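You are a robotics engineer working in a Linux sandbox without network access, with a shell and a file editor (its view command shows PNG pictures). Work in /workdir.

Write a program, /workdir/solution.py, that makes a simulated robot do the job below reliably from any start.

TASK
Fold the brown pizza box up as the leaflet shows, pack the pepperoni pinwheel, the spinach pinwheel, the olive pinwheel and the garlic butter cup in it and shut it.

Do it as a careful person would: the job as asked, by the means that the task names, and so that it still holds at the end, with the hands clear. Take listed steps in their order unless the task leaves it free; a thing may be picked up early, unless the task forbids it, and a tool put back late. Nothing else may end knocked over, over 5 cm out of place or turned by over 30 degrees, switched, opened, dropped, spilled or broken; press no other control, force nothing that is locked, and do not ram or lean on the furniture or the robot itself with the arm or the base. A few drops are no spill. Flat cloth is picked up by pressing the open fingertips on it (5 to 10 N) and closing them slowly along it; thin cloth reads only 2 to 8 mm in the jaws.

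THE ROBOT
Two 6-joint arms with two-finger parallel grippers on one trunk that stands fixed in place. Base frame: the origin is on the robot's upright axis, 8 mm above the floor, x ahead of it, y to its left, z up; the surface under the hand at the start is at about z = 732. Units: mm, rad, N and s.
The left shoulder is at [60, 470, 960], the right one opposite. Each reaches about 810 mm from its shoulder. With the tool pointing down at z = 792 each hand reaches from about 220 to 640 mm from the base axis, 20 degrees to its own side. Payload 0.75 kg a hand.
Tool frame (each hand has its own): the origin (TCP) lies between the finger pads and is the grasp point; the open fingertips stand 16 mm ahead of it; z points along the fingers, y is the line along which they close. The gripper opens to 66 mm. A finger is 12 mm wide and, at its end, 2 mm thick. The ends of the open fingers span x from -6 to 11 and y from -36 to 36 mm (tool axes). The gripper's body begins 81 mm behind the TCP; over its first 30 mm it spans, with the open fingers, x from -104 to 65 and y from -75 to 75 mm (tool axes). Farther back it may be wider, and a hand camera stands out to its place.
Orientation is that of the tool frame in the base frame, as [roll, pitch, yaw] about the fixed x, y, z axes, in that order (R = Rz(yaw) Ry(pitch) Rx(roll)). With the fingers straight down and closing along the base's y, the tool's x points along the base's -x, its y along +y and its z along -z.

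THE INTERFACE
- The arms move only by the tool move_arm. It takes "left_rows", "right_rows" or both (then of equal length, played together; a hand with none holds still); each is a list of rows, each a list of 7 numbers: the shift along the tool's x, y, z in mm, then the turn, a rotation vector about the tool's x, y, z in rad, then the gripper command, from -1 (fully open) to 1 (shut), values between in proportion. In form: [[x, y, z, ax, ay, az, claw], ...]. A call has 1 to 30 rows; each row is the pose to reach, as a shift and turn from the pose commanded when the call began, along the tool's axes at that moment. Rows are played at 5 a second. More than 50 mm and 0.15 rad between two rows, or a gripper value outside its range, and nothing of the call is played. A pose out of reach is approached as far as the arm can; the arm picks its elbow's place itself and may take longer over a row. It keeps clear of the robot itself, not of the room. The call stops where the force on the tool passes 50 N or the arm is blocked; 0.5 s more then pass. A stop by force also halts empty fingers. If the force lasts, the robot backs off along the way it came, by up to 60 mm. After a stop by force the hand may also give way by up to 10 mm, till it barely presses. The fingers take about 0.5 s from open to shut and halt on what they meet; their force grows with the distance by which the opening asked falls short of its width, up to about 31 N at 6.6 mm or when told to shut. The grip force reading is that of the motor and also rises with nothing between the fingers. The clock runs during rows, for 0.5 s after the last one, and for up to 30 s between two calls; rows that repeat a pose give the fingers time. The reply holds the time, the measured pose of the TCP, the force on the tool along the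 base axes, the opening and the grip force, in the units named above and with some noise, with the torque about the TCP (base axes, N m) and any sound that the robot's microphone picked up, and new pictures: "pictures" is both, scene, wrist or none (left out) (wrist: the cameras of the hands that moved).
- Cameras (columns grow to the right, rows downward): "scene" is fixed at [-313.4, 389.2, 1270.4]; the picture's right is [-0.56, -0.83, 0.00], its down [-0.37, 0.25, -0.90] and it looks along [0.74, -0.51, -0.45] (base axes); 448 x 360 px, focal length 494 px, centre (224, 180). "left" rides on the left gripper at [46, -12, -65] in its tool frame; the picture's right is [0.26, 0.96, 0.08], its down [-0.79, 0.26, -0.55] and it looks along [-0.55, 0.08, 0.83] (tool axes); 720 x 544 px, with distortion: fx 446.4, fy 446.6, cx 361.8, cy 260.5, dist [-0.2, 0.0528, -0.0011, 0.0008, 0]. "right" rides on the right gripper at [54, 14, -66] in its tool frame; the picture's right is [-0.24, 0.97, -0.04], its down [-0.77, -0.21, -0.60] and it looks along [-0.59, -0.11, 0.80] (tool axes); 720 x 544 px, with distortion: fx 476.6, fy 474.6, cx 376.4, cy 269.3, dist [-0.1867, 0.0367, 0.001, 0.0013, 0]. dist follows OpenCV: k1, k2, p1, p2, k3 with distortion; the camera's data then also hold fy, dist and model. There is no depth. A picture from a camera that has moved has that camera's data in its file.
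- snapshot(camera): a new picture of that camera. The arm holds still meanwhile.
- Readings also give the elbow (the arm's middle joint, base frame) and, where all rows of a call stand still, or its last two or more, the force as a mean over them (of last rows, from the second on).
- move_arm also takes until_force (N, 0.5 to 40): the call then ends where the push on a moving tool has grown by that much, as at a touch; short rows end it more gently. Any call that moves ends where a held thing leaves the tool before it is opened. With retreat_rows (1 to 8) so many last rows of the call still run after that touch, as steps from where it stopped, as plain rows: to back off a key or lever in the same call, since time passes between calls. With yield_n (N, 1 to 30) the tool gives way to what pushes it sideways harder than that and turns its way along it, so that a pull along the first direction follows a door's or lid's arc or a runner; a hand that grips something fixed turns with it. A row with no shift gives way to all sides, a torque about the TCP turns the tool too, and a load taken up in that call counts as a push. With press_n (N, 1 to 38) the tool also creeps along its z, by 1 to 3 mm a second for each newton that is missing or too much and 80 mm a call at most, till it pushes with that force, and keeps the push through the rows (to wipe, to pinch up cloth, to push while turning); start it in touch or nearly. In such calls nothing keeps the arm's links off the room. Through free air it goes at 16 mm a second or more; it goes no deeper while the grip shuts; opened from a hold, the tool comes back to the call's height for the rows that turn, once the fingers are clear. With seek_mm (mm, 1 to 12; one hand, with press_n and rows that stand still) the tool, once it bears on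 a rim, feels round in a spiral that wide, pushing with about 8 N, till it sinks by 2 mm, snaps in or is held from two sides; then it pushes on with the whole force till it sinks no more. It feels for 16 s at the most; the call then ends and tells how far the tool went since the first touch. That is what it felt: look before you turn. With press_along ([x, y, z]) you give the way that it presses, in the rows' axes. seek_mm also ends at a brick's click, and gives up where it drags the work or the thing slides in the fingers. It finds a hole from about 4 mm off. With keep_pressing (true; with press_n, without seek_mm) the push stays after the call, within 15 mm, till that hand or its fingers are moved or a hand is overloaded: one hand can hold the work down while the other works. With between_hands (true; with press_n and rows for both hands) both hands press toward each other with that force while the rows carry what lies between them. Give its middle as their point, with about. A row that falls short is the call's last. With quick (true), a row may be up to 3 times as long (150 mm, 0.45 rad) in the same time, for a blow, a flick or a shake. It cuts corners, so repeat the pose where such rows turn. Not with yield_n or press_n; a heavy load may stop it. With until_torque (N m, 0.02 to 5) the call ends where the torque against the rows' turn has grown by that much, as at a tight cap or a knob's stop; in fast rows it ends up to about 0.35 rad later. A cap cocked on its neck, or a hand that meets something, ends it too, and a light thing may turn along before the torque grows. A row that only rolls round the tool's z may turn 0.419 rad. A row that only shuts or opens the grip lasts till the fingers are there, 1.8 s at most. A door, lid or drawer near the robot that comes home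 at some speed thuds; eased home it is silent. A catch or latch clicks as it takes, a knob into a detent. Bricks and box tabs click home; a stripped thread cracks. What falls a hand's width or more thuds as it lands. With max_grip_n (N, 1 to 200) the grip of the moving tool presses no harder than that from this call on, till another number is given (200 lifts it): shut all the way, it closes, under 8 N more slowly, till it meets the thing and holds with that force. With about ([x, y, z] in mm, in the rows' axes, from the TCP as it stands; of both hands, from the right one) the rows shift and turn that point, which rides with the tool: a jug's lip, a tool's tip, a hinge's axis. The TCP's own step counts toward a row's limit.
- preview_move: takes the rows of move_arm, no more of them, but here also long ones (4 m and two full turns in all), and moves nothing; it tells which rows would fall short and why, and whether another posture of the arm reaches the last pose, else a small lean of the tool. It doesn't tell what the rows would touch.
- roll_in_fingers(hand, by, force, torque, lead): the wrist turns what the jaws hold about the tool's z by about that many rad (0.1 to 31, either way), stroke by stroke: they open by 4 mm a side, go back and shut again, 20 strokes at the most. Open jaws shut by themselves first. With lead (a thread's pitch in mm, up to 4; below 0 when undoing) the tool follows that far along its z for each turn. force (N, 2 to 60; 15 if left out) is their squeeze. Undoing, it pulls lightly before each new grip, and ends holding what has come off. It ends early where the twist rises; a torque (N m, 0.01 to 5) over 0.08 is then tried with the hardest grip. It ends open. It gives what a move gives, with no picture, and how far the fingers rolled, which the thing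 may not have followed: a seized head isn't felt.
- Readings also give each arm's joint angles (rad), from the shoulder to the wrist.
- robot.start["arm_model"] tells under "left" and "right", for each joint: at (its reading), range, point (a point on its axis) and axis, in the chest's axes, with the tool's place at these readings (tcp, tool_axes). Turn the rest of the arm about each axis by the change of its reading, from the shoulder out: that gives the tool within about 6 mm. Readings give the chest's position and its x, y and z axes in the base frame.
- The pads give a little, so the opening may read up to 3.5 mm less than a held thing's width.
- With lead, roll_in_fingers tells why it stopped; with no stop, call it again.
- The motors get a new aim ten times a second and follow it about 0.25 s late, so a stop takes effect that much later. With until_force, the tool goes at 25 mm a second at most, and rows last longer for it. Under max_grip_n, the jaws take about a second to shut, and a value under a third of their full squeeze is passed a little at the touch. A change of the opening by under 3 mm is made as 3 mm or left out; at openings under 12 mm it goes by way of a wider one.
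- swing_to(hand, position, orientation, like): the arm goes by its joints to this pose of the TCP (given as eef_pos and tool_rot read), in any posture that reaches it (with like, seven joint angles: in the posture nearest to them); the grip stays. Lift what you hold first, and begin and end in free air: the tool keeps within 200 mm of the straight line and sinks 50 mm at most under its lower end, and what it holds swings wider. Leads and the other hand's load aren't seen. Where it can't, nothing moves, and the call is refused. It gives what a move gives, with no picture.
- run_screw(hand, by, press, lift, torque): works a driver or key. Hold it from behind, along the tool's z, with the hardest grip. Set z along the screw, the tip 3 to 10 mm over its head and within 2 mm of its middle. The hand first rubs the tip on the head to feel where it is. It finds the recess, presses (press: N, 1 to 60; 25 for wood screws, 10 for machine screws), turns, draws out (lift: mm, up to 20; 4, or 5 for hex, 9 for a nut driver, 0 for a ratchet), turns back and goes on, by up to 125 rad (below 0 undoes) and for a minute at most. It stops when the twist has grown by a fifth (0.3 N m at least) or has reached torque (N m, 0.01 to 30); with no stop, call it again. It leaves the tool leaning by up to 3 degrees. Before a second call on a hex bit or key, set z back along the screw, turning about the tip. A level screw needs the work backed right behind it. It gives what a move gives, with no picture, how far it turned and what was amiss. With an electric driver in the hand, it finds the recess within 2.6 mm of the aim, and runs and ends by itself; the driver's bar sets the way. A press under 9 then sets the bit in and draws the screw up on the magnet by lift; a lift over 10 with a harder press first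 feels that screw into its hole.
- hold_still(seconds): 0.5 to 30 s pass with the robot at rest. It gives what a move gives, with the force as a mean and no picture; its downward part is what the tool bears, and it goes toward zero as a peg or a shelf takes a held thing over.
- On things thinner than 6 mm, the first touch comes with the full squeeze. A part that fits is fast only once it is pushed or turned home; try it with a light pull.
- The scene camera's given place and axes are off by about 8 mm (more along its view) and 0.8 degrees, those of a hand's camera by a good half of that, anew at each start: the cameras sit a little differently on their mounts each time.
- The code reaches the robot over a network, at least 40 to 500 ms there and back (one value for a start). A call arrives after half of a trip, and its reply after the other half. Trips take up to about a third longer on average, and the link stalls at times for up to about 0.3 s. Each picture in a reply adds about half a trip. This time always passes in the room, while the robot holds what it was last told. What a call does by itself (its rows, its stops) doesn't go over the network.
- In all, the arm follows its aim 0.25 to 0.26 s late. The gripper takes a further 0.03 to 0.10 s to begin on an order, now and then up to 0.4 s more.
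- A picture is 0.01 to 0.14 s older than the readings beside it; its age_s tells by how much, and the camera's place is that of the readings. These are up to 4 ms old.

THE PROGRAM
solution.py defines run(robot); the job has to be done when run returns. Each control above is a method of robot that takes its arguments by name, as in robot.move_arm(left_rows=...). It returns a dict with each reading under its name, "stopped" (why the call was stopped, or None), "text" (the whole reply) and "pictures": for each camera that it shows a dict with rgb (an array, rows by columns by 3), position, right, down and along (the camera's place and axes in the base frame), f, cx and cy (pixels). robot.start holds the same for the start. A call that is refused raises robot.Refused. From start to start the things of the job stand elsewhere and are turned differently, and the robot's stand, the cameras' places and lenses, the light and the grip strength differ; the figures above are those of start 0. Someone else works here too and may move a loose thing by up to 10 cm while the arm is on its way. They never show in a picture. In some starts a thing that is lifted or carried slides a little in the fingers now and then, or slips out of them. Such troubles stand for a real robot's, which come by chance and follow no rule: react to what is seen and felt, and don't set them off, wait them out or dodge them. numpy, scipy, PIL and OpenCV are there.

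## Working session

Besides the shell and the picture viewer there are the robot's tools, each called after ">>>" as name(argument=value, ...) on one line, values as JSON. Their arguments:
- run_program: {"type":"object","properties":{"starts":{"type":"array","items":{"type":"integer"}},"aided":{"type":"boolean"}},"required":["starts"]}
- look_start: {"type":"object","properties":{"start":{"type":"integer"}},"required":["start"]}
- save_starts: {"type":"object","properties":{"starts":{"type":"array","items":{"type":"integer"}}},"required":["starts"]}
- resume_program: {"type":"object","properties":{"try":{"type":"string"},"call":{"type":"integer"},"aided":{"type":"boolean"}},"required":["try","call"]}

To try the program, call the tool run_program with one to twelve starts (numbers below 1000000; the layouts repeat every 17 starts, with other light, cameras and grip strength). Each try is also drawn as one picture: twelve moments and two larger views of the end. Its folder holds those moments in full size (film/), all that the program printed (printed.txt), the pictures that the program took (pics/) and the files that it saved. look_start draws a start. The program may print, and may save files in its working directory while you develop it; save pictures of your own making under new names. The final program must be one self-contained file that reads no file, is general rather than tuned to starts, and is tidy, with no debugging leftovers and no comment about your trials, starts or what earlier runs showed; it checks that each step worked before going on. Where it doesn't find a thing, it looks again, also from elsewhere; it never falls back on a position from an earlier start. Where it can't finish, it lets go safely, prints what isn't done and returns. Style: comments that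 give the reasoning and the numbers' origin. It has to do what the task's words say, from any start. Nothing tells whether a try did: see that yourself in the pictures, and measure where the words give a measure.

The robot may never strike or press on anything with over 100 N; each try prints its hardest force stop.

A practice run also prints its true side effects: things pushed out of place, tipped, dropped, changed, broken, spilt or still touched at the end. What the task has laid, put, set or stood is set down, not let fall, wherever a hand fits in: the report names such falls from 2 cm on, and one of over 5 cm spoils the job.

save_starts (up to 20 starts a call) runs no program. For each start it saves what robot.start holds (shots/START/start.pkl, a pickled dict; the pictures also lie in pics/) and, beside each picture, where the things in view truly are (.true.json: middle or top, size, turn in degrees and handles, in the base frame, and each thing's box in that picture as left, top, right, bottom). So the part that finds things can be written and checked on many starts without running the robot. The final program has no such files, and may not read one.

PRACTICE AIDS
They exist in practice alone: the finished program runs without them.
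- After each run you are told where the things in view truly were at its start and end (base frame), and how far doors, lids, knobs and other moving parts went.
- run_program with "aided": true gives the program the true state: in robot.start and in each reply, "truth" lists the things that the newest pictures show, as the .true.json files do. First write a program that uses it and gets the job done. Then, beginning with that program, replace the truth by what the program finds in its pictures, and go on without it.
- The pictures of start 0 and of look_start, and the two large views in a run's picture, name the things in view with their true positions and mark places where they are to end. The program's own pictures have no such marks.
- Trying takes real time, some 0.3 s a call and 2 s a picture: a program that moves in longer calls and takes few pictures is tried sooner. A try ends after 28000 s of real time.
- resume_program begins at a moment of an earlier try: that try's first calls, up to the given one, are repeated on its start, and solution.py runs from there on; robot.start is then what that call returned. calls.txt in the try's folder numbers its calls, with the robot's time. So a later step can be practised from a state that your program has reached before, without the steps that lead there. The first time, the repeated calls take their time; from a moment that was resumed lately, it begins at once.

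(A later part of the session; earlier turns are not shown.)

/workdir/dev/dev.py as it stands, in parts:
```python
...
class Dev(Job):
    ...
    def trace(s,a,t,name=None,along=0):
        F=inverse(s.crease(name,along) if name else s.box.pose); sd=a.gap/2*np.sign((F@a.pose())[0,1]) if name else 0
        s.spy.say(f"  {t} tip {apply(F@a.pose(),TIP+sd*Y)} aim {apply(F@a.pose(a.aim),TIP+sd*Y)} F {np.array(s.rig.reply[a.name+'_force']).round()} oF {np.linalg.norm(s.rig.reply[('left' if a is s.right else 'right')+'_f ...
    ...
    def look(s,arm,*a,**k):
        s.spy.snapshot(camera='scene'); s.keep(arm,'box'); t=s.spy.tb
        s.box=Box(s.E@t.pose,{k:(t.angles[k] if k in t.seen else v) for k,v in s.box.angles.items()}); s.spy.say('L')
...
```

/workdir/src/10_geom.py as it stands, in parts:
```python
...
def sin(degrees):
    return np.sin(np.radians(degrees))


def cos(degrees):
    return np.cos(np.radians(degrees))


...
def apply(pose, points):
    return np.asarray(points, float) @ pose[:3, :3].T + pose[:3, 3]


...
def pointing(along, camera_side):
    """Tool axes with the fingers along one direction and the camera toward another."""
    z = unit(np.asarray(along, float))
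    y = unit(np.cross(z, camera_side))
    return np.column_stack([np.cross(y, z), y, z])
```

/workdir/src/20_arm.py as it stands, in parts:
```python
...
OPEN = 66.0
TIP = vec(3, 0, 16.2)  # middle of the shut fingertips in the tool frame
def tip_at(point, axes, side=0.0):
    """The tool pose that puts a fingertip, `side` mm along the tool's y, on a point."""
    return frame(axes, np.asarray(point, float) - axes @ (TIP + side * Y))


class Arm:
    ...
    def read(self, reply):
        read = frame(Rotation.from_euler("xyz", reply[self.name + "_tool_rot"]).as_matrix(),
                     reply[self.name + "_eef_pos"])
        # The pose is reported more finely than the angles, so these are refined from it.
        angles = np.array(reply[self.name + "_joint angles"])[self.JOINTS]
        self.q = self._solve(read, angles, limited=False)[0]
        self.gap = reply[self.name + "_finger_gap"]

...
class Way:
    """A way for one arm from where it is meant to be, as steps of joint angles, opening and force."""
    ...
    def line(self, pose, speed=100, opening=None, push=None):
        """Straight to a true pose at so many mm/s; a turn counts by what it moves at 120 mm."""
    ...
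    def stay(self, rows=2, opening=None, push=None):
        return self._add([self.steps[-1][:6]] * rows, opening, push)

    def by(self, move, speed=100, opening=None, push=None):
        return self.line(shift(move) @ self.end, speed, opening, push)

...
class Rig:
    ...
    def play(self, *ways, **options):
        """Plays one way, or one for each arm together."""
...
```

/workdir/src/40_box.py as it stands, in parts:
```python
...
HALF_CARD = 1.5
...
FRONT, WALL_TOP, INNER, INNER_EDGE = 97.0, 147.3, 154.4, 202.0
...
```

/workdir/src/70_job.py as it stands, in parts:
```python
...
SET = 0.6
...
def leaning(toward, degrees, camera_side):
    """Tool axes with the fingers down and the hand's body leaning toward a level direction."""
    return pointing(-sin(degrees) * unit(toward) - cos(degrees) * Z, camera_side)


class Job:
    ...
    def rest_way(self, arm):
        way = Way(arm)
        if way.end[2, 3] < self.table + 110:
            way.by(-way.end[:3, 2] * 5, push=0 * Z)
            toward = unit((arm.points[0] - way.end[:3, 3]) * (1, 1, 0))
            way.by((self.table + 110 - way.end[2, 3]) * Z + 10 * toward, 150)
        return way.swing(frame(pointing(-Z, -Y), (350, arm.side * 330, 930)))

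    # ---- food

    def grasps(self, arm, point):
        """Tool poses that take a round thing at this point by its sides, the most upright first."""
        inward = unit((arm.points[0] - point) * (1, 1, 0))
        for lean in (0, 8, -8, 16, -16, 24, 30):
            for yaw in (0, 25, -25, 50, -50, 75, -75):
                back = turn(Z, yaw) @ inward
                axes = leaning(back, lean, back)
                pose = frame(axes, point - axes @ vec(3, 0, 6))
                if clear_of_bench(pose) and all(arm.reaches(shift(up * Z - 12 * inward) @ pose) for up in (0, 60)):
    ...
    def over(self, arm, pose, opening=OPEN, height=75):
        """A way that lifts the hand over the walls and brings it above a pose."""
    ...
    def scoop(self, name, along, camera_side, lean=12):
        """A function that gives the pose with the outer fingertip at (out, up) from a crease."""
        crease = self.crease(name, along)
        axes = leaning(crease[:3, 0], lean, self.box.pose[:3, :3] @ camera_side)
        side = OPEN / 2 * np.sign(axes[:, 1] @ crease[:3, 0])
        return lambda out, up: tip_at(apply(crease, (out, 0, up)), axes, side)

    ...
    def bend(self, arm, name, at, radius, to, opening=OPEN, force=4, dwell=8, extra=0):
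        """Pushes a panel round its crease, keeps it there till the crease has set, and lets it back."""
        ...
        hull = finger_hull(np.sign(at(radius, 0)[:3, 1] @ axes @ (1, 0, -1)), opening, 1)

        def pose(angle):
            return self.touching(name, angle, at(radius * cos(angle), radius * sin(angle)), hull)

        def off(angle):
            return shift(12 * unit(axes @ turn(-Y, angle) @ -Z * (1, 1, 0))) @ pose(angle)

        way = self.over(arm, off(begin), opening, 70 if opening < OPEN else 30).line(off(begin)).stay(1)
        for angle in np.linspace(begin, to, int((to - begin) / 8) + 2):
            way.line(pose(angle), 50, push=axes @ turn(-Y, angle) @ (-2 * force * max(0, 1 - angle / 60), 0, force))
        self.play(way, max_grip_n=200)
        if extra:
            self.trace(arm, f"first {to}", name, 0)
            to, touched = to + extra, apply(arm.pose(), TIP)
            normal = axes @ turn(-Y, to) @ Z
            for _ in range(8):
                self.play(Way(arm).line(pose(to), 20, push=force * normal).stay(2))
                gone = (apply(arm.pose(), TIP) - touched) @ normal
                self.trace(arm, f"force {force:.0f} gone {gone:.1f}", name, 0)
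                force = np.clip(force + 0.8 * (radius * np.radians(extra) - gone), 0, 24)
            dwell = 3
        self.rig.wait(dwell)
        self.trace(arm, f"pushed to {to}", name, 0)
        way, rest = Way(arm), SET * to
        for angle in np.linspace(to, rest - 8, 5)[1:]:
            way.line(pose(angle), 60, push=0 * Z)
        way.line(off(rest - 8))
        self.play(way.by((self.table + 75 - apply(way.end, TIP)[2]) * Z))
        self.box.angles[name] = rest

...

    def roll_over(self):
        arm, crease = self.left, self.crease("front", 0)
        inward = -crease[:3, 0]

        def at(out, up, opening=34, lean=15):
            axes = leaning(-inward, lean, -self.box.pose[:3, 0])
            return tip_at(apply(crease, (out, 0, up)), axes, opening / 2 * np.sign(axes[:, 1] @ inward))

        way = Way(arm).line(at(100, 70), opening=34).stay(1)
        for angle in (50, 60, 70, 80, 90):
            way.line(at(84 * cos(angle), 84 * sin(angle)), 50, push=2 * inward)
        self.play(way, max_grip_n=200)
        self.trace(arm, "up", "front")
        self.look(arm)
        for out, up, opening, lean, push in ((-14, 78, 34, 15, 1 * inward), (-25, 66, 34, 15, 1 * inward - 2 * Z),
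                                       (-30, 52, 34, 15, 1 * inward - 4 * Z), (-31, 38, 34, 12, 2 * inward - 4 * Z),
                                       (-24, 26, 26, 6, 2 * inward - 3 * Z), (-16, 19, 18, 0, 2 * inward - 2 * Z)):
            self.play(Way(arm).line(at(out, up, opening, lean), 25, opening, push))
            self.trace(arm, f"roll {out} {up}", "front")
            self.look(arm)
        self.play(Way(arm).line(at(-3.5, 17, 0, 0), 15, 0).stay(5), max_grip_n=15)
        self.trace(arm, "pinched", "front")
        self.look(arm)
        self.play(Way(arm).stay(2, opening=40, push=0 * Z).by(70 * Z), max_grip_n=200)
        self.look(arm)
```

```bash
cd /workdir && python3 - <<'E'
s=open('src/70_job.py').read()
s=s.replace("way, rest = Way(arm), SET * to","way, rest = Way(arm), max(begin, SET * to)")
s=s.replace("""                self.trace(arm, f"force {force:.0f} gone {gone:.1f}", name, 0)\n""","")
s=s.replace("70 if opening < OPEN else 30)","70 if opening < OPEN or begin > 40 else 30)")
i=s.index("    def roll_over")
s=s[:i]+'''    def nudge_sides(self):
        for name in ("far side", "near side"):
            self.play(Way(self.left).by((self.table + 110 - apply(self.left.pose(), TIP)[2]) * Z))
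            self.play(self.over(self.left, self.scoop(name, 66, -Y)(20, 60), height=105))
            self.bend(self.left, name, self.scoop(name, 66, -Y), 38, 94, force=2, dwell=1)
            self.look(self.left)

    def roll_over(self):
        arm, crease = self.left, self.crease("front", 0)
        inward = -crease[:3, 0]

        def at(out, up, opening=46, lean=15):
            axes = leaning(-inward, lean, -self.box.pose[:3, 0])
            return tip_at(apply(crease, (out, 0, up)), axes, opening / 2 * np.sign(axes[:, 1] @ inward))

        way = self.over(arm, at(100, 70), 46, 115).line(at(100, 70)).stay(1)
        for angle in (50, 60, 70, 80, 90):
            way.line(at(88 * cos(angle), 88 * sin(angle)), 50)
        self.play(way, max_grip_n=200)
        self.trace(arm, "up", "front")
        self.look(arm)
        for angle in (60, 40, 20, 0, -20, -40, -60, -80):
            out, up = -7 - 36 * cos(angle) + HALF_CARD * sin(angle), 51 + 36 * sin(angle) + HALF_CARD * cos(angle)
            lean = np.interp(angle, (-80, 0), (0, 15))
            opening = (2 - out) / cos(lean) if angle < 0 else 46
            self.play(Way(arm).line(at(out, up, opening, lean), 25, opening, -3 * cos(angle) * Z))
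            self.trace(arm, f"roll {angle}", "front")
            self.look(arm)
        self.play(Way(arm).line(at(-3.5, 16, 0, 0), 15, 0).stay(5), max_grip_n=15)
        self.trace(arm, "pinched", "front")
        self.look(arm)
        self.play(Way(arm).stay(2, opening=40, push=0 * Z).by(70 * Z), max_grip_n=200)
        self.look(arm)
'''
open('src/70_job.py','w').write(s)
E
./mk nudge_sides,roll_over 036_start7 raise_front && ./mock | sort | uniq
```

```text
resume runs/036_start7 201
  FAILED the left hand cannot reach [475.  69. 894.] [('nudge_sides', 835), ('over', 639)]
nudge_sides
seconds 1.2
```

```bash
cd /workdir && sed -i 's/self.scoop(name, 66, -Y)/self.scoop(name, 66, -Y, 0)/g' src/70_job.py && ./mk nudge_sides,roll_over 036_start7 raise_front && ./mock | sort | uniq
```

```text
resume runs/036_start7 201
   bend:746 nudge_sides:836 {'hands': 16.98} l:nS
   bend:746 nudge_sides:836 {'hands': 16.9} l:fS
   bend:762 nudge_sides:836 {'hands': 16.98} l:nS
   bend:762 nudge_sides:836 {'hands': 16.9} l:fS
   roll_over:850 <module>:48  l:inner
   roll_over:857 <module>:48 {'hands': 25.79}
   roll_over:860 <module>:48 {'hands': 25.79}
   roll_over:863 <module>:48  l:front
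nudge_sides
roll_over
seconds 53.4
```

```bash
cd /workdir && sed -i 's/self.scoop(name, 66, -Y, 0)/self.scoop(name, 74, -Y, 0)/g' src/70_job.py && ./mk nudge_sides,roll_over 036_start7 raise_front && ./mock | sort | uniq
```

```text
resume runs/036_start7 201
   bend:746 nudge_sides:836 {'hands': 23.29} l:fS
   bend:746 nudge_sides:836 {'hands': 23.32} l:nS
   bend:762 nudge_sides:836 {'hands': 23.29} l:fS
   bend:762 nudge_sides:836 {'hands': 23.32} l:nS
   roll_over:850 <module>:48  l:inner
   roll_over:857 <module>:48 {'hands': 25.79}
   roll_over:860 <module>:48 {'hands': 25.79}
   roll_over:863 <module>:48  l:front
nudge_sides
roll_over
seconds 53.2
```

>>> resume_program(try="runs/036_start7", call=201, aided=true)

```text
start 7: the program ran to its end; ended at 626 s after 53 calls; force stops 0; side effects: side order is still touched; picture: runs/037_start7/film.png
truly, at the start (base frame, mm): brown pizza box middle [450.0, -235.0, 743.0], turned 176.0 degrees; pepperoni pinwheel middle [432.0, 153.0, 752.0], turned 10.0 degrees; brown pizza box inside top [450.0, -237.0, 745.0], turned 176.0 degrees; spinach pinwheel middle [550.0, 144.0, 752.0], turned 178.0 degrees; olive pinwheel middle [624.0, 138.0, 752.0], turned 91.0 degrees; garlic butter cup middle [331.0, 94.0, 752.0], turned -84.0 degrees; brown pizza box right side middle [333.0, -227.0, 743.0], turned to 0.0 degrees (shut 90.0, open 0.0); brown pizza box back wall middle [441.0, -357.0, 743.0], turned to -0.0 degrees (shut 90.0, open 0.0); brown pizza box front wall middle [459.0, -113.0, 743.0], turned to -0.0 degrees (shut 90.0, open 0.0); brown pizza box left side middle [567.0, -244.0, 743.0], turned to 0.0 degrees (shut 90.0, open 0.0); brown pizza box right back ear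 middle [325.0, -348.0, 743.0], turned to 0.0 degrees (shut 90.0, open 0.0); brown pizza box right front ear middle [342.0, -105.0, 743.0], turned to -0.0 degrees (shut 90.0, open 0.0); brown pizza box wall top middle [461.0, -85.0, 743.0], turned to -0.0 degrees (shut 90.0, open 0.0); brown pizza box left back ear middle [558.0, -365.0, 743.0], turned to 0.0 degrees (shut 90.0, open 0.0); brown pizza box inner wall middle [463.0, -56.0, 743.0], turned to 0.0 degrees (shut 90.0, open 0.0); brown pizza box left front ear middle [576.0, -122.0, 743.0], turned to -0.0 degrees (shut 90.0, open 0.0)
truly, at the end (base frame, mm): brown pizza box middle [394.0, -1.0, 743.0], turned -180.0 degrees; pepperoni pinwheel middle [573.0, 386.0, 752.0], turned 41.0 degrees; brown pizza box inside top [394.0, -3.0, 745.0], turned -180.0 degrees; spinach pinwheel middle [490.0, 386.0, 752.0], turned -160.0 degrees; olive pinwheel middle [411.0, 387.0, 752.0], turned 138.0 degrees; garlic butter cup middle [574.0, 471.0, 752.0], turned -31.0 degrees; brown pizza box inner wall middle [394.0, 105.0, 806.0], turned to 33.2 degrees (shut 90.0, open 0.0); brown pizza box wall top middle [393.0, 125.0, 787.0], turned to 56.8 degrees (shut 90.0, open 0.0); brown pizza box front wall middle [394.0, 111.0, 764.0], turned to 52.0 degrees (shut 90.0, open 0.0); brown pizza box back wall middle [395.0, -124.0, 743.0], turned to 0.0 degrees (shut 90.0, open 0.0); brown pizza box right back ear middle [330.0, -98.0, 771.0], turned to 83.2 degrees (shut 90.0, open 0.0); brown pizza box left side middle [487.0, -1.0, 769.0], turned to 87.9 degrees (shut 90.0, open 0.0); brown pizza box right front ear middle [330.0, 94.0, 771.0], turned to 84.4 degrees (shut 90.0, open 0.0); brown pizza box right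 side middle [301.0, -2.0, 769.0], turned to 86.2 degrees (shut 90.0, open 0.0); brown pizza box lid middle [396.0, -241.0, 743.0], turned to -0.0 degrees (shut 90.0, open 0.0); brown pizza box left lid wing middle [503.0, -243.0, 744.0], turned to 0.0 degrees (shut 90.0, open 0.0)
truly, parts that move: brown pizza box right side turns from 90 (shut) to 0 (open) degrees: 0 at the start, 0 to 144.1 on the way, 86.2 at the end; brown pizza box back wall turns from 90 (shut) to 0 (open) degrees: -0 at the start, -0 to -0 on the way, 0 at the end; brown pizza box front wall turns from 90 (shut) to 0 (open) degrees: -0 at the start, -0 to 90.7 on the way, 52 at the end; brown pizza box left side turns from 90 (shut) to 0 (open) degrees: 0 at the start, 0 to 147.2 on the way, 87.9 at the end; brown pizza box right back ear turns from 90 (shut) to 0 (open) degrees: 0 at the start, -22.3 to 140.7 on the way, 83.2 at the end; brown pizza box right front ear turns from 90 (shut) to 0 (open) degrees: -0 at the start, -22.3 to 135.7 on the way, 84.4 at the end; brown pizza box wall top turns from 90 (shut) to 0 (open) degrees: -0 at the start, -0.2 to 98.1 on the way, 56.8 at the end; brown pizza box left back ear turns from 90 (shut) to 0 (open) degrees: 0 at the start, -29.4 to 141.2 on the way, 83.5 at the end
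```

```bash
cd /workdir && ./pr . 190 | awk '!/ L \|/ || NR<8'
```

```text
== runs/037_start7
STEP nudge_sides call 203
[7 570s] pushed to 94 tip [-0. 75.2 37.4] aim [-1.2 74. 38. ] F [13. -9. -4.] oF 24 gap 66 | 394 -2 743 yaw 0 front=47 top=1 inner=1 fS=92 fFE=88 fBE=84 nS=80 nFE=80 nBE=83
[10 573s] L | 394 -1 743 yaw 0 front=47 top=1 inner=1 fS=88 fFE=85 fBE?84 nS=80 nFE=80 nBE=83
[14 583s] pushed to 94 tip [-0.2 -73.6 40. ] aim [-1.2 -74. 38. ] F [-8. 7. 2.] oF 23 gap 66 | 394 -1 743 yaw 0 front=47 top=1 inner=1 fS=88 fFE=85 fBE?84 nS=92 nFE=88 nBE=83
[17 585s] L | 394 -1 743 yaw 0 front=47 top=1 inner=1 fS=88 fFE=85 fBE?84 nS=86 nFE=83 nBE=83
STEP roll_over call 219
[20 599s] up tip [46.8 -1.7 76.9] aim [44.9 0. 76. ] F [-4. 6. 1.] oF 26 gap 47 | 394 -1 743 yaw 0 front=87 top=4 inner=3 fS=86 fFE=89 fBE?84 nS=84 nFE=89 nBE=83
[23 602s] roll 60 tip [24.6 -1. 70.1] aim [21. 0. 70.9] F [-6. 10. 3.] oF 23 gap 46 | 394 -1 743 yaw 0 front=91 top=22 inner=13 fS=86 fFE=90 fBE?84 nS=84 nFE=91 nBE=83
[26 604s] roll 40 tip [15.5 -1. 62.5] aim [11.1 0.4 63.3] F [-4. 8. 4.] oF 25 gap 46 | 394 -1 743 yaw 0 front=91 top=40 inner=13 fS=86 fFE?90 fBE=84 nS=84 nFE?91 nBE=83
[29 606s] roll 20 tip [8.9 -1.2 51.7] aim [4.4 0.4 52.7] F [-5. 8. 5.] oF 23 gap 46 | 394 -1 743 yaw 0 front=91 top=60 inner=13 fS=86 fFE?90 fBE=84 nS=85 nFE?91 nBE=83
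[32 609s] roll 0 tip [4.3 -2. 40.8] aim [1.9 0.3 40.5] F [-4. 7. 7.] oF 23 gap 47 | 394 -1 743 yaw 0 front=91 top=75 inner=15 fS=88 fFE?90 fBE=84 nS=87 nFE?91 nBE=83
[35 611s] roll -20 tip [1.7 -2.1 33.6] aim [1.9 0.3 31.5] F [-5. 7. 7.] oF 23 gap 44 | 394 -1 743 yaw 0 front=91 top=90 inner=16 fS=89 fFE?90 fBE=84 nS=90 nFE?91 nBE=83
[38 613s] roll -40 tip [0.7 -1.6 28.5] aim [2.1 0.3 24.1] F [-4. 5. 7.] oF 24 gap 38 | 394 -1 743 yaw 0 front=90 top=98 inner=23 fS=90 fFE?90 fBE?84 nS=90 nFE?91 nBE=83
[41 615s] roll -60 tip [-1.1 -2.1 25.5] aim [2.2 0.4 18.7] F [-5. 5. 8.] oF 24 gap 29 | 394 -1 743 yaw 0 front=90 top=98 inner=41 fS=90 fFE?90 fBE?84 nS=90 nFE?91 nBE=83
[44 618s] roll -80 tip [-1.5 -2.4 24.6] aim [3.2 0.4 15.8] F [-5. 7. 9.] oF 25 gap 19 | 394 -1 743 yaw 0 front=90 top=97 inner=60 fS=90 fFE?90 fBE?84 nS=90 nFE?91 nBE=83
[47 621s] pinched tip [-1.3 -2.3 24.7] aim [5.8 0.4 16. ] F [6. -9. 1.] oF 25 gap 18 | 394 -1 743 yaw 0 front=90 top=97 inner=61 fS=90 fFE?90 fBE?84 nS=90 nFE?91 nBE=83
[53 626s] END | 395 -1 743 yaw 0 front=52 top=57 inner=33 fS=88 fFE?90 fBE?84 nS=86 nFE=84 nBE=83
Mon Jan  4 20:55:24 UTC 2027
```

```bash
cd /workdir && python3 - <<'E'
s=open('src/70_job.py').read()
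i=s.index("        for angle in (60, 40, 20, 0, -20")
s=s[:i]+'''        way = Way(arm)
        for angle in (60, 40, 20, 0, -20, -40):
            out, up = -7 - 36 * cos(angle) + HALF_CARD * sin(angle), 51 + 36 * sin(angle) + HALF_CARD * cos(angle)
            lean = np.interp(angle, (-50, 0), (0, 15))
            opening = (2 - out) / cos(lean) if angle < 0 else 46
            way.line(at(out, up, opening, lean), 25, opening, -3 * cos(angle) * Z)
        self.play(way)
        self.trace(arm, "rolled", "front")
        self.play(Way(arm).line(at(-27, 3, 30, -7), 20, 30, -5 * Z).stay(10))
        self.trace(arm, "down", "front")
        self.look(arm)
        self.play(Way(arm).stay(1, push=0 * Z).line(at(-3.5, 6, 0, -5), 15, 0).stay(5))
        self.trace(arm, "pinched", "front")
        self.look(arm)
        self.play(Way(arm).stay(2, opening=40, push=0 * Z).by(80 * Z), max_grip_n=200)
        self.look(arm)
'''
open('src/70_job.py','w').write(s)
E
./mk roll_over 037_start7 nudge_sides && ./mock | sort | uniq
```

```text
resume runs/037_start7 219
   roll_over:850 <module>:48  l:inner
   roll_over:861 <module>:48 {'hands': 5.01} l:front
   roll_over:864 <module>:48 {'hands': 5.01} l:front
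   roll_over:867 <module>:48 {'hands': 17.2} l:front
roll_over
seconds 25.6
```

```bash
cd /workdir && python3 - <<'E'
s=open('src/70_job.py').read()
s=s.replace('''        self.trace(arm, "rolled", "front")
''','''        self.trace(arm, "rolled", "front")
        self.play(Way(self.right).stay(2, push=0 * Z).by(65 * Z - 20 * Y).by(-50 * Y))
''')
open('src/70_job.py','w').write(s)
E
./mk roll_over 037_start7 nudge_sides && ./mock | sort | uniq
```

```text
resume runs/037_start7 219
   roll_over:850 <module>:48  l:inner
   roll_over:861 <module>:48 {'hands': 25.96}
   roll_over:862 <module>:48  l:front
   roll_over:865 <module>:48  l:front
   roll_over:868 <module>:48  l:front
roll_over
seconds 28.4
```

>>> resume_program(try="runs/037_start7", call=219, aided=true)

```text
start 7: the program ran to its end; ended at 622 s after 18 calls; force stops 0; side effects: none; picture: runs/038_start7/film.png
truly, at the start (base frame, mm): brown pizza box middle [450.0, -235.0, 743.0], turned 176.0 degrees; pepperoni pinwheel middle [432.0, 153.0, 752.0], turned 10.0 degrees; brown pizza box inside top [450.0, -237.0, 745.0], turned 176.0 degrees; spinach pinwheel middle [550.0, 144.0, 752.0], turned 178.0 degrees; olive pinwheel middle [624.0, 138.0, 752.0], turned 91.0 degrees; garlic butter cup middle [331.0, 94.0, 752.0], turned -84.0 degrees; brown pizza box right side middle [333.0, -227.0, 743.0], turned to 0.0 degrees (shut 90.0, open 0.0); brown pizza box back wall middle [441.0, -357.0, 743.0], turned to -0.0 degrees (shut 90.0, open 0.0); brown pizza box front wall middle [459.0, -113.0, 743.0], turned to -0.0 degrees (shut 90.0, open 0.0); brown pizza box left side middle [567.0, -244.0, 743.0], turned to 0.0 degrees (shut 90.0, open 0.0); brown pizza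 box right back ear middle [325.0, -348.0, 743.0], turned to 0.0 degrees (shut 90.0, open 0.0); brown pizza box right front ear middle [342.0, -105.0, 743.0], turned to -0.0 degrees (shut 90.0, open 0.0); brown pizza box wall top middle [461.0, -85.0, 743.0], turned to -0.0 degrees (shut 90.0, open 0.0); brown pizza box left back ear middle [558.0, -365.0, 743.0], turned to 0.0 degrees (shut 90.0, open 0.0); brown pizza box inner wall middle [463.0, -56.0, 743.0], turned to 0.0 degrees (shut 90.0, open 0.0); brown pizza box left front ear middle [576.0, -122.0, 743.0], turned to -0.0 degrees (shut 90.0, open 0.0)
truly, at the end (base frame, mm): brown pizza box middle [394.0, 1.0, 744.0], turned -180.0 degrees; pepperoni pinwheel middle [573.0, 386.0, 752.0], turned 41.0 degrees; brown pizza box inside top [394.0, -1.0, 745.0], turned -180.0 degrees; spinach pinwheel middle [490.0, 386.0, 752.0], turned -160.0 degrees; olive pinwheel middle [411.0, 387.0, 752.0], turned 138.0 degrees; garlic butter cup middle [574.0, 471.0, 752.0], turned -31.0 degrees; brown pizza box wall top middle [393.0, 94.0, 796.0], turned to 69.9 degrees (shut 90.0, open 0.0); brown pizza box inner wall middle [393.0, 90.0, 772.0], turned to 108.2 degrees (shut 90.0, open 0.0); brown pizza box front wall middle [393.0, 97.0, 769.0], turned to 89.8 degrees (shut 90.0, open 0.0); brown pizza box back wall middle [395.0, -122.0, 744.0], turned to -0.1 degrees (shut 90.0, open 0.0); brown pizza box left back ear middle [458.0, -95.0, 769.0], turned to 83.2 degrees (shut 90.0, open 0.0); brown pizza box right back ear middle [331.0, -96.0, 770.0], turned to 82.9 degrees (shut 90.0, open 0.0); brown pizza box left side middle [485.0, 1.0, 769.0], turned to 89.5 degrees (shut 90.0, open 0.0); brown pizza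 box right side middle [301.0, 0.0, 769.0], turned to 88.4 degrees (shut 90.0, open 0.0); brown pizza box lid middle [395.0, -239.0, 743.0], turned to 0.0 degrees (shut 90.0, open 0.0); brown pizza box left lid wing middle [503.0, -241.0, 744.0], turned to 0.0 degrees (shut 90.0, open 0.0)
truly, parts that move: brown pizza box right side turns from 90 (shut) to 0 (open) degrees: 0 at the start, 0 to 92 on the way, 88.4 at the end; brown pizza box back wall turns from 90 (shut) to 0 (open) degrees: -0 at the start, -0.1 to 0.9 on the way, -0.1 at the end; brown pizza box front wall turns from 90 (shut) to 0 (open) degrees: -0 at the start, -0 to 90.3 on the way, 89.8 at the end; brown pizza box left side turns from 90 (shut) to 0 (open) degrees: 0 at the start, 0 to 92 on the way, 89.5 at the end; brown pizza box right back ear turns from 90 (shut) to 0 (open) degrees: 0 at the start, 0 to 83.3 on the way, 82.9 at the end; brown pizza box right front ear turns from 90 (shut) to 0 (open) degrees: -0 at the start, -0 to 90.5 on the way, 89.6 at the end; brown pizza box wall top turns from 90 (shut) to 0 (open) degrees: -0 at the start, -0 to 97.7 on the way, 69.9 at the end; brown pizza box left back ear turns from 90 (shut) to 0 (open) degrees: 0 at the start, 0 to 83.6 on the way, 83.2 at the end
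```

```bash
cd /workdir && ./pr . 190
```

```text
== runs/038_start7
STEP roll_over call 221
[4 601s] up tip [47.8 -1.7 76.6] aim [44.9 0. 76. ] F [-3. 5. 0.] oF 27 gap 47 | 394 -1 743 yaw 0 front=87 top=4 inner=3 fS=86 fFE=89 fBE?84 nS=84 nFE=89 nBE=83
[6 601s] L | 394 -1 743 yaw 0 front=87 top=4 inner=3 fS=86 fFE=89 fBE?84 nS=84 nFE=89 nBE=83
[7 606s] rolled tip [-0.2 -2.1 31.4] aim [1.9 0.4 27. ] F [-4. 6. 7.] oF 24 gap 37 | 394 -1 743 yaw 0 front=89 top=98 inner=24 fS=90 fFE=92 fBE?84 nS=90 nFE=90 nBE=83
[9 613s] down tip [3.4 0.6 4.7] aim [2.8 0.4 6.7] F [-5. 7. 6.] oF 8 gap 30 | 394 2 743 yaw 1 front=90 top=97 inner=59 fS=90 fFE=90 fBE?84 nS=90 nFE=90 nBE=83
[11 613s] L | 394 2 743 yaw 1 front=90 top=97 inner=59 fS=90 fFE?90 fBE?84 nS=90 nFE?90 nBE=83
[12 617s] pinched tip [-2.8 -0.4 7.2] aim [-2.6 -0.7 6.2] F [5. -8. -3.] oF 8 gap 8 | 394 0 745 yaw 0 tilt 1 front=90 top=71 inner=109 back=1 fS=90 fFE?90 fBE?84 nS=88 nFE?90 nBE=83
[14 617s] L | 394 0 745 yaw 0 tilt 1 front=90 top=71 inner=109 back=1 fS=90 fFE?90 fBE?84 nS=88 nFE?90 nBE=83
[17 620s] L | 394 1 744 yaw 0 front=90 top=70 inner=108 fS=90 fFE?90 fBE?84 nS=88 nFE?90 nBE=83
[18 622s] END | 394 1 744 yaw 0 front=90 top=70 inner=108 fS=90 fFE?90 fBE?84 nS=88 nFE?90 nBE=83
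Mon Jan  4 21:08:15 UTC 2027
```

```bash
cd /workdir && cat >> src/70_job.py <<'E'

    def seat_tabs(self):
        arm = self.left
        pose = self.box.pose @ tip_at((0, FRONT - 5, 54), pointing(-Z, -Y))
        self.play(self.over(arm, pose, 40).line(pose, 30).stay(1))
        for force in (5, 10, 15, 22):
            self.play(Way(arm).stay(3, push=-force * Z).stay(3))
            self.trace(arm, f"press {force}")
            self.look(arm)
        self.play(Way(arm).stay(3, push=0 * Z).by(50 * Z))
        self.look(arm)
        self.play(Way(arm).line(self.box.pose @ tip_at((40, 50, 45), leaning(-Y, 10, -Y))))
        self.look(arm)
        self.play(Way(arm).by(50 * Z))
E
./mk seat_tabs 038_start7 roll_over && ./mock | sort | uniq
```

```text
resume runs/038_start7 237
   seat_tabs:874 <module>:48  l:front l:inner l:top
   seat_tabs:876 <module>:48  l:front l:inner l:top
   seat_tabs:879 <module>:48  l:front l:inner l:top
seat_tabs
seconds 21.4
```

>>> resume_program(try="runs/038_start7", call=237, aided=true)

```text
start 7: the program ran to its end; ended at 650 s after 23 calls; force stops 0; side effects: none; picture: runs/039_start7/film.png
truly, at the start (base frame, mm): brown pizza box middle [450.0, -235.0, 743.0], turned 176.0 degrees; pepperoni pinwheel middle [432.0, 153.0, 752.0], turned 10.0 degrees; brown pizza box inside top [450.0, -237.0, 745.0], turned 176.0 degrees; spinach pinwheel middle [550.0, 144.0, 752.0], turned 178.0 degrees; olive pinwheel middle [624.0, 138.0, 752.0], turned 91.0 degrees; garlic butter cup middle [331.0, 94.0, 752.0], turned -84.0 degrees; brown pizza box right side middle [333.0, -227.0, 743.0], turned to 0.0 degrees (shut 90.0, open 0.0); brown pizza box back wall middle [441.0, -357.0, 743.0], turned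 to -0.0 degrees (shut 90.0, open 0.0); brown pizza box front wall middle [459.0, -113.0, 743.0], turned to -0.0 degrees (shut 90.0, open 0.0); brown pizza box left side middle [567.0, -244.0, 743.0], turned to 0.0 degrees (shut 90.0, open 0.0); brown pizza box right back ear middle [325.0, -348.0, 743.0], turned to 0.0 degrees (shut 90.0, open 0.0); brown pizza box right front ear middle [342.0, -105.0, 743.0], turned to -0.0 degrees (shut 90.0, open 0.0); brown pizza box wall top middle [461.0, -85.0, 743.0], turned to -0.0 degrees (shut 90.0, open 0.0); brown pizza box left back ear middle [558.0, -365.0, 743.0], turned to 0.0 degrees (shut 90.0, open 0.0); brown pizza box inner wall middle [463.0, -56.0, 743.0], turned to 0.0 degrees (shut 90.0, open 0.0); brown pizza box left front ear middle [576.0, -122.0, 743.0], turned to -0.0 degrees (shut 90.0, open 0.0)
truly, at the end (base frame, mm): brown pizza box middle [394.0, 1.0, 744.0], turned -180.0 degrees; pepperoni pinwheel middle [573.0, 386.0, 752.0], turned 41.0 degrees; brown pizza box inside top [394.0, -1.0, 745.0], turned -180.0 degrees; spinach pinwheel middle [490.0, 386.0, 752.0], turned -160.0 degrees; olive pinwheel middle [411.0, 387.0, 752.0], turned 138.0 degrees; garlic butter cup middle [574.0, 471.0, 752.0], turned -31.0 degrees; brown pizza box wall top middle [393.0, 94.0, 796.0], turned to 70.2 degrees (shut 90.0, open 0.0); brown pizza box back wall middle [395.0, -122.0, 744.0], turned to -0.0 degrees (shut 90.0, open 0.0); brown pizza box left back ear middle [458.0, -95.0, 769.0], turned to 83.2 degrees (shut 90.0, open 0.0); brown pizza box right back ear middle [330.0, -96.0, 770.0], turned to 82.9 degrees (shut 90.0, open 0.0); brown pizza box left front ear middle [455.0, 95.0, 769.0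], turned to 89.6 degrees (shut 90.0, open 0.0); brown pizza box inner wall middle [393.0, 90.0, 772.0], turned to 107.3 degrees (shut 90.0, open 0.0); brown pizza box left side middle [485.0, 1.0, 769.0], turned to 89.4 degrees (shut 90.0, open 0.0); brown pizza box right side middle [301.0, 0.0, 769.0], turned to 88.3 degrees (shut 90.0, open 0.0); brown pizza box lid middle [395.0, -238.0, 743.0], turned to 0.0 degrees (shut 90.0, open 0.0); brown pizza box left lid wing middle [503.0, -241.0, 744.0], turned to 0.0 degrees (shut 90.0, open 0.0)
truly, parts that move: brown pizza box right side turns from 90 (shut) to 0 (open) degrees: 0 at the start, 0 to 90.1 on the way, 88.3 at the end; brown pizza box back wall turns from 90 (shut) to 0 (open) degrees: -0 at the start, -0.1 to 0.9 on the way, -0 at the end; brown pizza box front wall turns from 90 (shut) to 0 (open) degrees: -0 at the start, -0 to 90.3 on the way, 89.7 at the end; brown pizza box left side turns from 90 (shut) to 0 (open) degrees: 0 at the start, 0 to 90.2 on the way, 89.4 at the end; brown pizza box right back ear turns from 90 (shut) to 0 (open) degrees: 0 at the start, 0 to 83.3 on the way, 82.9 at the end; brown pizza box right front ear turns from 90 (shut) to 0 (open) degrees: -0 at the start, -0 to 90.5 on the way, 89.6 at the end; brown pizza box wall top turns from 90 (shut) to 0 (open) degrees: -0 at the start, -0 to 97.7 on the way, 70.2 at the end; brown pizza box left back ear turns from 90 (shut) to 0 (open) degrees: 0 at the start, 0 to 83.2 on the way, 83.2 at the end
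```

```bash
cd /workdir && ./pr . 190; d=$(ls -d runs/* | tail -1); ./sheet 2 640 $(ls $d/v*.pkl | tail -2)
```

```text
== runs/039_start7
STEP seat_tabs call 239
[4 632s] press 5 tip [-0.6 93. 53.4] aim [-0. 92. 54.] F [-2. 3. 10.] oF 7 gap 41 | 394 1 744 yaw 0 front=90 top=70 inner=108 fS=90 fFE=90 fBE=83 nS=88 nFE?90 nBE=83
[6 632s] L | 394 1 744 yaw 0 front=90 top=70 inner=108 fS=90 fFE?90 fBE=83 nS=88 nFE?90 nBE=83
[7 635s] press 10 tip [-0.6 93. 53.4] aim [-0. 92. 54.] F [0. -2. 13.] oF 7 gap 41 | 394 1 744 yaw 0 front=90 top=70 inner=108 fS=90 fFE?90 fBE=83 nS=88 nFE?90 nBE=83
[9 635s] L | 394 1 744 yaw 0 front=90 top=70 inner=108 fS=90 fFE?90 fBE=83 nS=88 nFE?90 nBE=83
[10 638s] press 15 tip [-0.5 93.1 53.3] aim [-0. 92. 54.] F [2. -2. 18.] oF 8 gap 41 | 394 1 744 yaw 0 front=90 top=70 inner=108 fS=90 fFE?90 fBE=83 nS=88 nFE?90 nBE=83
[12 638s] L | 394 1 744 yaw 0 front=90 top=70 inner=108 fS=90 fFE?90 fBE=83 nS=88 nFE?90 nBE=83
[13 641s] press 22 tip [-0.6 93.2 53.3] aim [-0. 92. 54.] F [1. 0. 24.] oF 7 gap 41 | 394 1 744 yaw 0 front=90 top=70 inner=107 fS=89 fFE?90 fBE=83 nS=88 nFE?90 nBE=83
[15 641s] L | 394 1 744 yaw 0 front=90 top=70 inner=107 fS=89 fFE?90 fBE=83 nS=88 nFE?90 nBE=83
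[18 644s] L | 394 1 744 yaw 0 front=90 top=70 inner=107 fS=89 fFE?90 fBE=83 nS=88 nFE?90 nBE=83
[21 646s] L | 394 1 744 yaw 0 front?90 top=70 inner=107 fS=89 fFE=90 fBE=83 nS=88 nFE?90 nBE=83
[23 650s] END | 394 1 744 yaw 0 front?90 top=70 inner=107 fS=89 fFE=90 fBE=83 nS=88 nFE?90 nBE=83
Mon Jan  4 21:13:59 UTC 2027
```

View /workdir/v/sheet.png

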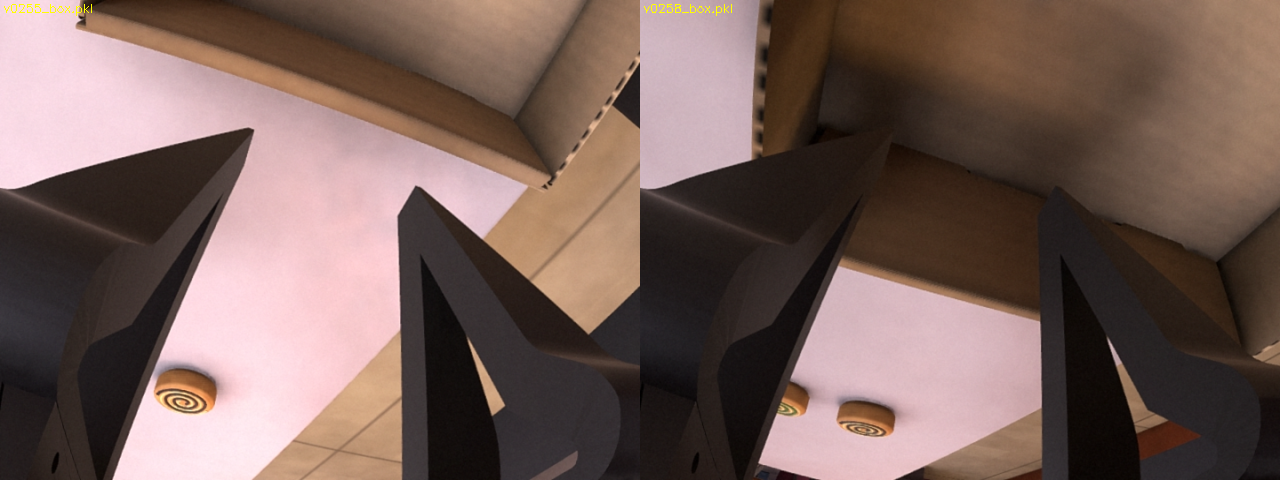

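```bash
cd /workdir && python3 - <<'E'
s=open('src/70_job.py').read()
i=s.index("    def seat_tabs")
s=s[:i]+'''    def seat_tabs(self):
        arm = self.left
        pose = self.box.pose @ tip_at((0, FRONT - 3.5, 13), pointing(-Z, -X))
        self.play(self.over(arm, pose, 34).line(pose, 40).stay(1, opening=0).stay(3))
        self.trace(arm, "pinch")
        self.look(arm)
        self.play(Way(arm).stay(10), max_grip_n=7)
        self.trace(arm, f"eased {self.rig.reply['left_grasp_force']}")
        self.look(arm)
        self.play(Way(arm).by(-9 * Z, 5, push=-8 * Z).stay(3))
        self.trace(arm, f"down {self.rig.reply['left_grasp_force']}")
        self.look(arm)
        self.play(Way(arm).stay(2, push=0 * Z).stay(2, opening=40).by(80 * Z), max_grip_n=200)
        self.look(arm)
        self.play(Way(arm).line(self.box.pose @ tip_at((0, 50, 90), leaning(-Y, 10, -Y))).by((20, 0, -45)))
        self.look(arm)
        self.play(Way(arm).by(50 * Z))
'''
open('src/70_job.py','w').write(s)
E
./mk seat_tabs 038_start7 roll_over && ./mock | sort | uniq
```

```text
resume runs/038_start7 237
   seat_tabs:874 <module>:48  l:front l:inner l:top
   seat_tabs:877 <module>:48  l:front l:inner l:top
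   seat_tabs:880 <module>:48  l:front l:inner l:top
   seat_tabs:883 <module>:48  l:front l:inner l:top
seat_tabs
seconds 19.0
```

>>> resume_program(try="runs/038_start7", call=237, aided=true)

```text
start 7: the program ran to its end; ended at 650 s after 19 calls; force stops 0; side effects: none; picture: runs/040_start7/film.png
truly, at the start (base frame, mm): brown pizza box middle [450.0, -235.0, 743.0], turned 176.0 degrees; pepperoni pinwheel middle [432.0, 153.0, 752.0], turned 10.0 degrees; brown pizza box inside top [450.0, -237.0, 745.0], turned 176.0 degrees; spinach pinwheel middle [550.0, 144.0, 752.0], turned 178.0 degrees; olive pinwheel middle [624.0, 138.0, 752.0], turned 91.0 degrees; garlic butter cup middle [331.0, 94.0, 752.0], turned -84.0 degrees; brown pizza box right side middle [333.0, -227.0, 743.0], turned to 0.0 degrees (shut 90.0, open 0.0); brown pizza box back wall middle [441.0, -357.0, 743.0], turned to -0.0 degrees (shut 90.0, open 0.0); brown pizza box front wall middle [459.0, -113.0, 743.0], turned to -0.0 degrees (shut 90.0, open 0.0); brown pizza box left side middle [567.0, -244.0, 743.0], turned to 0.0 degrees (shut 90.0, open 0.0); brown pizza box right back ear middle [325.0, -348.0, 743.0], turned to 0.0 degrees (shut 90.0, open 0.0); brown pizza box right front ear middle [342.0, -105.0, 743.0], turned to -0.0 degrees (shut 90.0, open 0.0); brown pizza box wall top middle [461.0, -85.0, 743.0], turned to -0.0 degrees (shut 90.0, open 0.0); brown pizza box left back ear middle [558.0, -365.0, 743.0], turned to 0.0 degrees (shut 90.0, open 0.0); brown pizza box inner wall middle [463.0, -56.0, 743.0], turned to 0.0 degrees (shut 90.0, open 0.0); brown pizza box left front ear middle [576.0, -122.0, 743.0], turned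 to -0.0 degrees (shut 90.0, open 0.0)
truly, at the end (base frame, mm): brown pizza box middle [393.0, 4.0, 744.0], turned -180.0 degrees; pepperoni pinwheel middle [573.0, 386.0, 752.0], turned 41.0 degrees; brown pizza box inside top [393.0, 3.0, 745.0], turned -180.0 degrees; spinach pinwheel middle [490.0, 386.0, 752.0], turned -160.0 degrees; olive pinwheel middle [411.0, 387.0, 752.0], turned 138.0 degrees; garlic butter cup middle [574.0, 471.0, 752.0], turned -31.0 degrees; brown pizza box wall top middle [393.0, 98.0, 795.0], turned to 80.5 degrees (shut 90.0, open 0.0); brown pizza box back wall middle [394.0, -118.0, 744.0], turned to -0.1 degrees (shut 90.0, open 0.0); brown pizza box left back ear middle [458.0, -92.0, 770.0], turned to 83.1 degrees (shut 90.0, open 0.0); brown pizza box right back ear middle [330.0, -93.0, 770.0], turned to 82.8 degrees (shut 90.0, open 0.0); brown pizza box inner wall middle [393.0, 94.0, 771.0], turned to 98.6 degrees (shut 90.0, open 0.0); brown pizza box front wall middle [392.0, 101.0, 769.0], turned to 89.5 degrees (shut 90.0, open 0.0); brown pizza box left front ear middle [455.0, 98.0, 770.0], turned to 89.6 degrees (shut 90.0, open 0.0); brown pizza box left side middle [485.0, 5.0, 769.0], turned to 89.0 degrees (shut 90.0, open 0.0); brown pizza box right side middle [301.0, 4.0, 769.0], turned to 88.7 degrees (shut 90.0, open 0.0); brown pizza box lid middle [395.0, -235.0, 743.0], turned to 0.1 degrees (shut 90.0, open 0.0)
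truly, parts that move: brown pizza box right side turns from 90 (shut) to 0 (open) degrees: 0 at the start, 0 to 88.7 on the way, 88.7 at the end; brown pizza box back wall turns from 90 (shut) to 0 (open) degrees: -0 at the start, -0.5 to -0 on the way, -0.1 at the end; brown pizza box front wall turns from 90 (shut) to 0 (open) degrees: -0 at the start, -0 to 89.8 on the way, 89.5 at the end; brown pizza box left side turns from 90 (shut) to 0 (open) degrees: 0 at the start, 0 to 89.5 on the way, 89 at the end; brown pizza box right back ear turns from 90 (shut) to 0 (open) degrees: 0 at the start, 0 to 82.9 on the way, 82.8 at the end; brown pizza box right front ear turns from 90 (shut) to 0 (open) degrees: -0 at the start, -0 to -0 on the way, -0 at the end; brown pizza box wall top turns from 90 (shut) to 0 (open) degrees: -0 at the start, -0 to 80.8 on the way, 80.5 at the end; brown pizza box left back ear turns from 90 (shut) to 0 (open) degrees: 0 at the start, 0 to 83.2 on the way, 83.1 at the end
```

```bash
cd /workdir && ./pr . 190; d=$(ls -d runs/* | tail -1); ./sheet 2 640 $(ls $d/v*.pkl | tail -2)
```

```text
== runs/040_start7
STEP seat_tabs call 239
[3 628s] pinch tip [0.8 94.4 13.7] aim [-0. 93.5 13. ] F [0. -2. 4.] oF 8 gap 8 | 394 3 744 yaw 0 front=90 top=76 inner=105 fS=89 fBE=83 nS=89 nBE=83
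[5 628s] L | 394 3 744 yaw 0 front=90 top=76 inner=105 fS=89 fBE=83 nS=89 nBE=83
[6 632s] eased 8.9 tip [0.7 91.3 13.5] aim [-0. 90.7 12.8] F [-2. 1. 3.] oF 8 gap 9 | 394 3 744 yaw 0 front=90 top=76 inner=105 fS=89 fBE=83 nS=89 nBE=83
[8 632s] L | 394 3 744 yaw 0 front=90 top=76 inner=105 fS=89 fBE=83 nS=89 nBE=83
 # 9 ['heard: click, click']
[9 636s] down 6.2 tip [-0.9 92.4 1.4] aim [-0. 90.7 4. ] F [1. -1. 9.] oF 7 gap 9 | 393 4 744 yaw 0 front=90 top=81 inner=100 fS=89 fBE=83 nS=89 nBE=83
[11 636s] L | 394 4 744 yaw 0 front=90 top=81 inner=100 fS=89 fBE=83 nS=89 nBE=83
[14 640s] L | 393 4 744 yaw 1 front=90 top=80 inner=99 fS=89 fBE=83 nS=89 nBE=83
[17 646s] L | 393 4 744 yaw 1 front=90 top=80 inner=99 fS=89 fFE=90 fBE=83 nS=89 nBE=83
[19 650s] END | 393 4 744 yaw 1 front=90 top=80 inner=99 fS=89 fFE=90 fBE=83 nS=89 nBE=83
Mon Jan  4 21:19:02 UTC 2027
```

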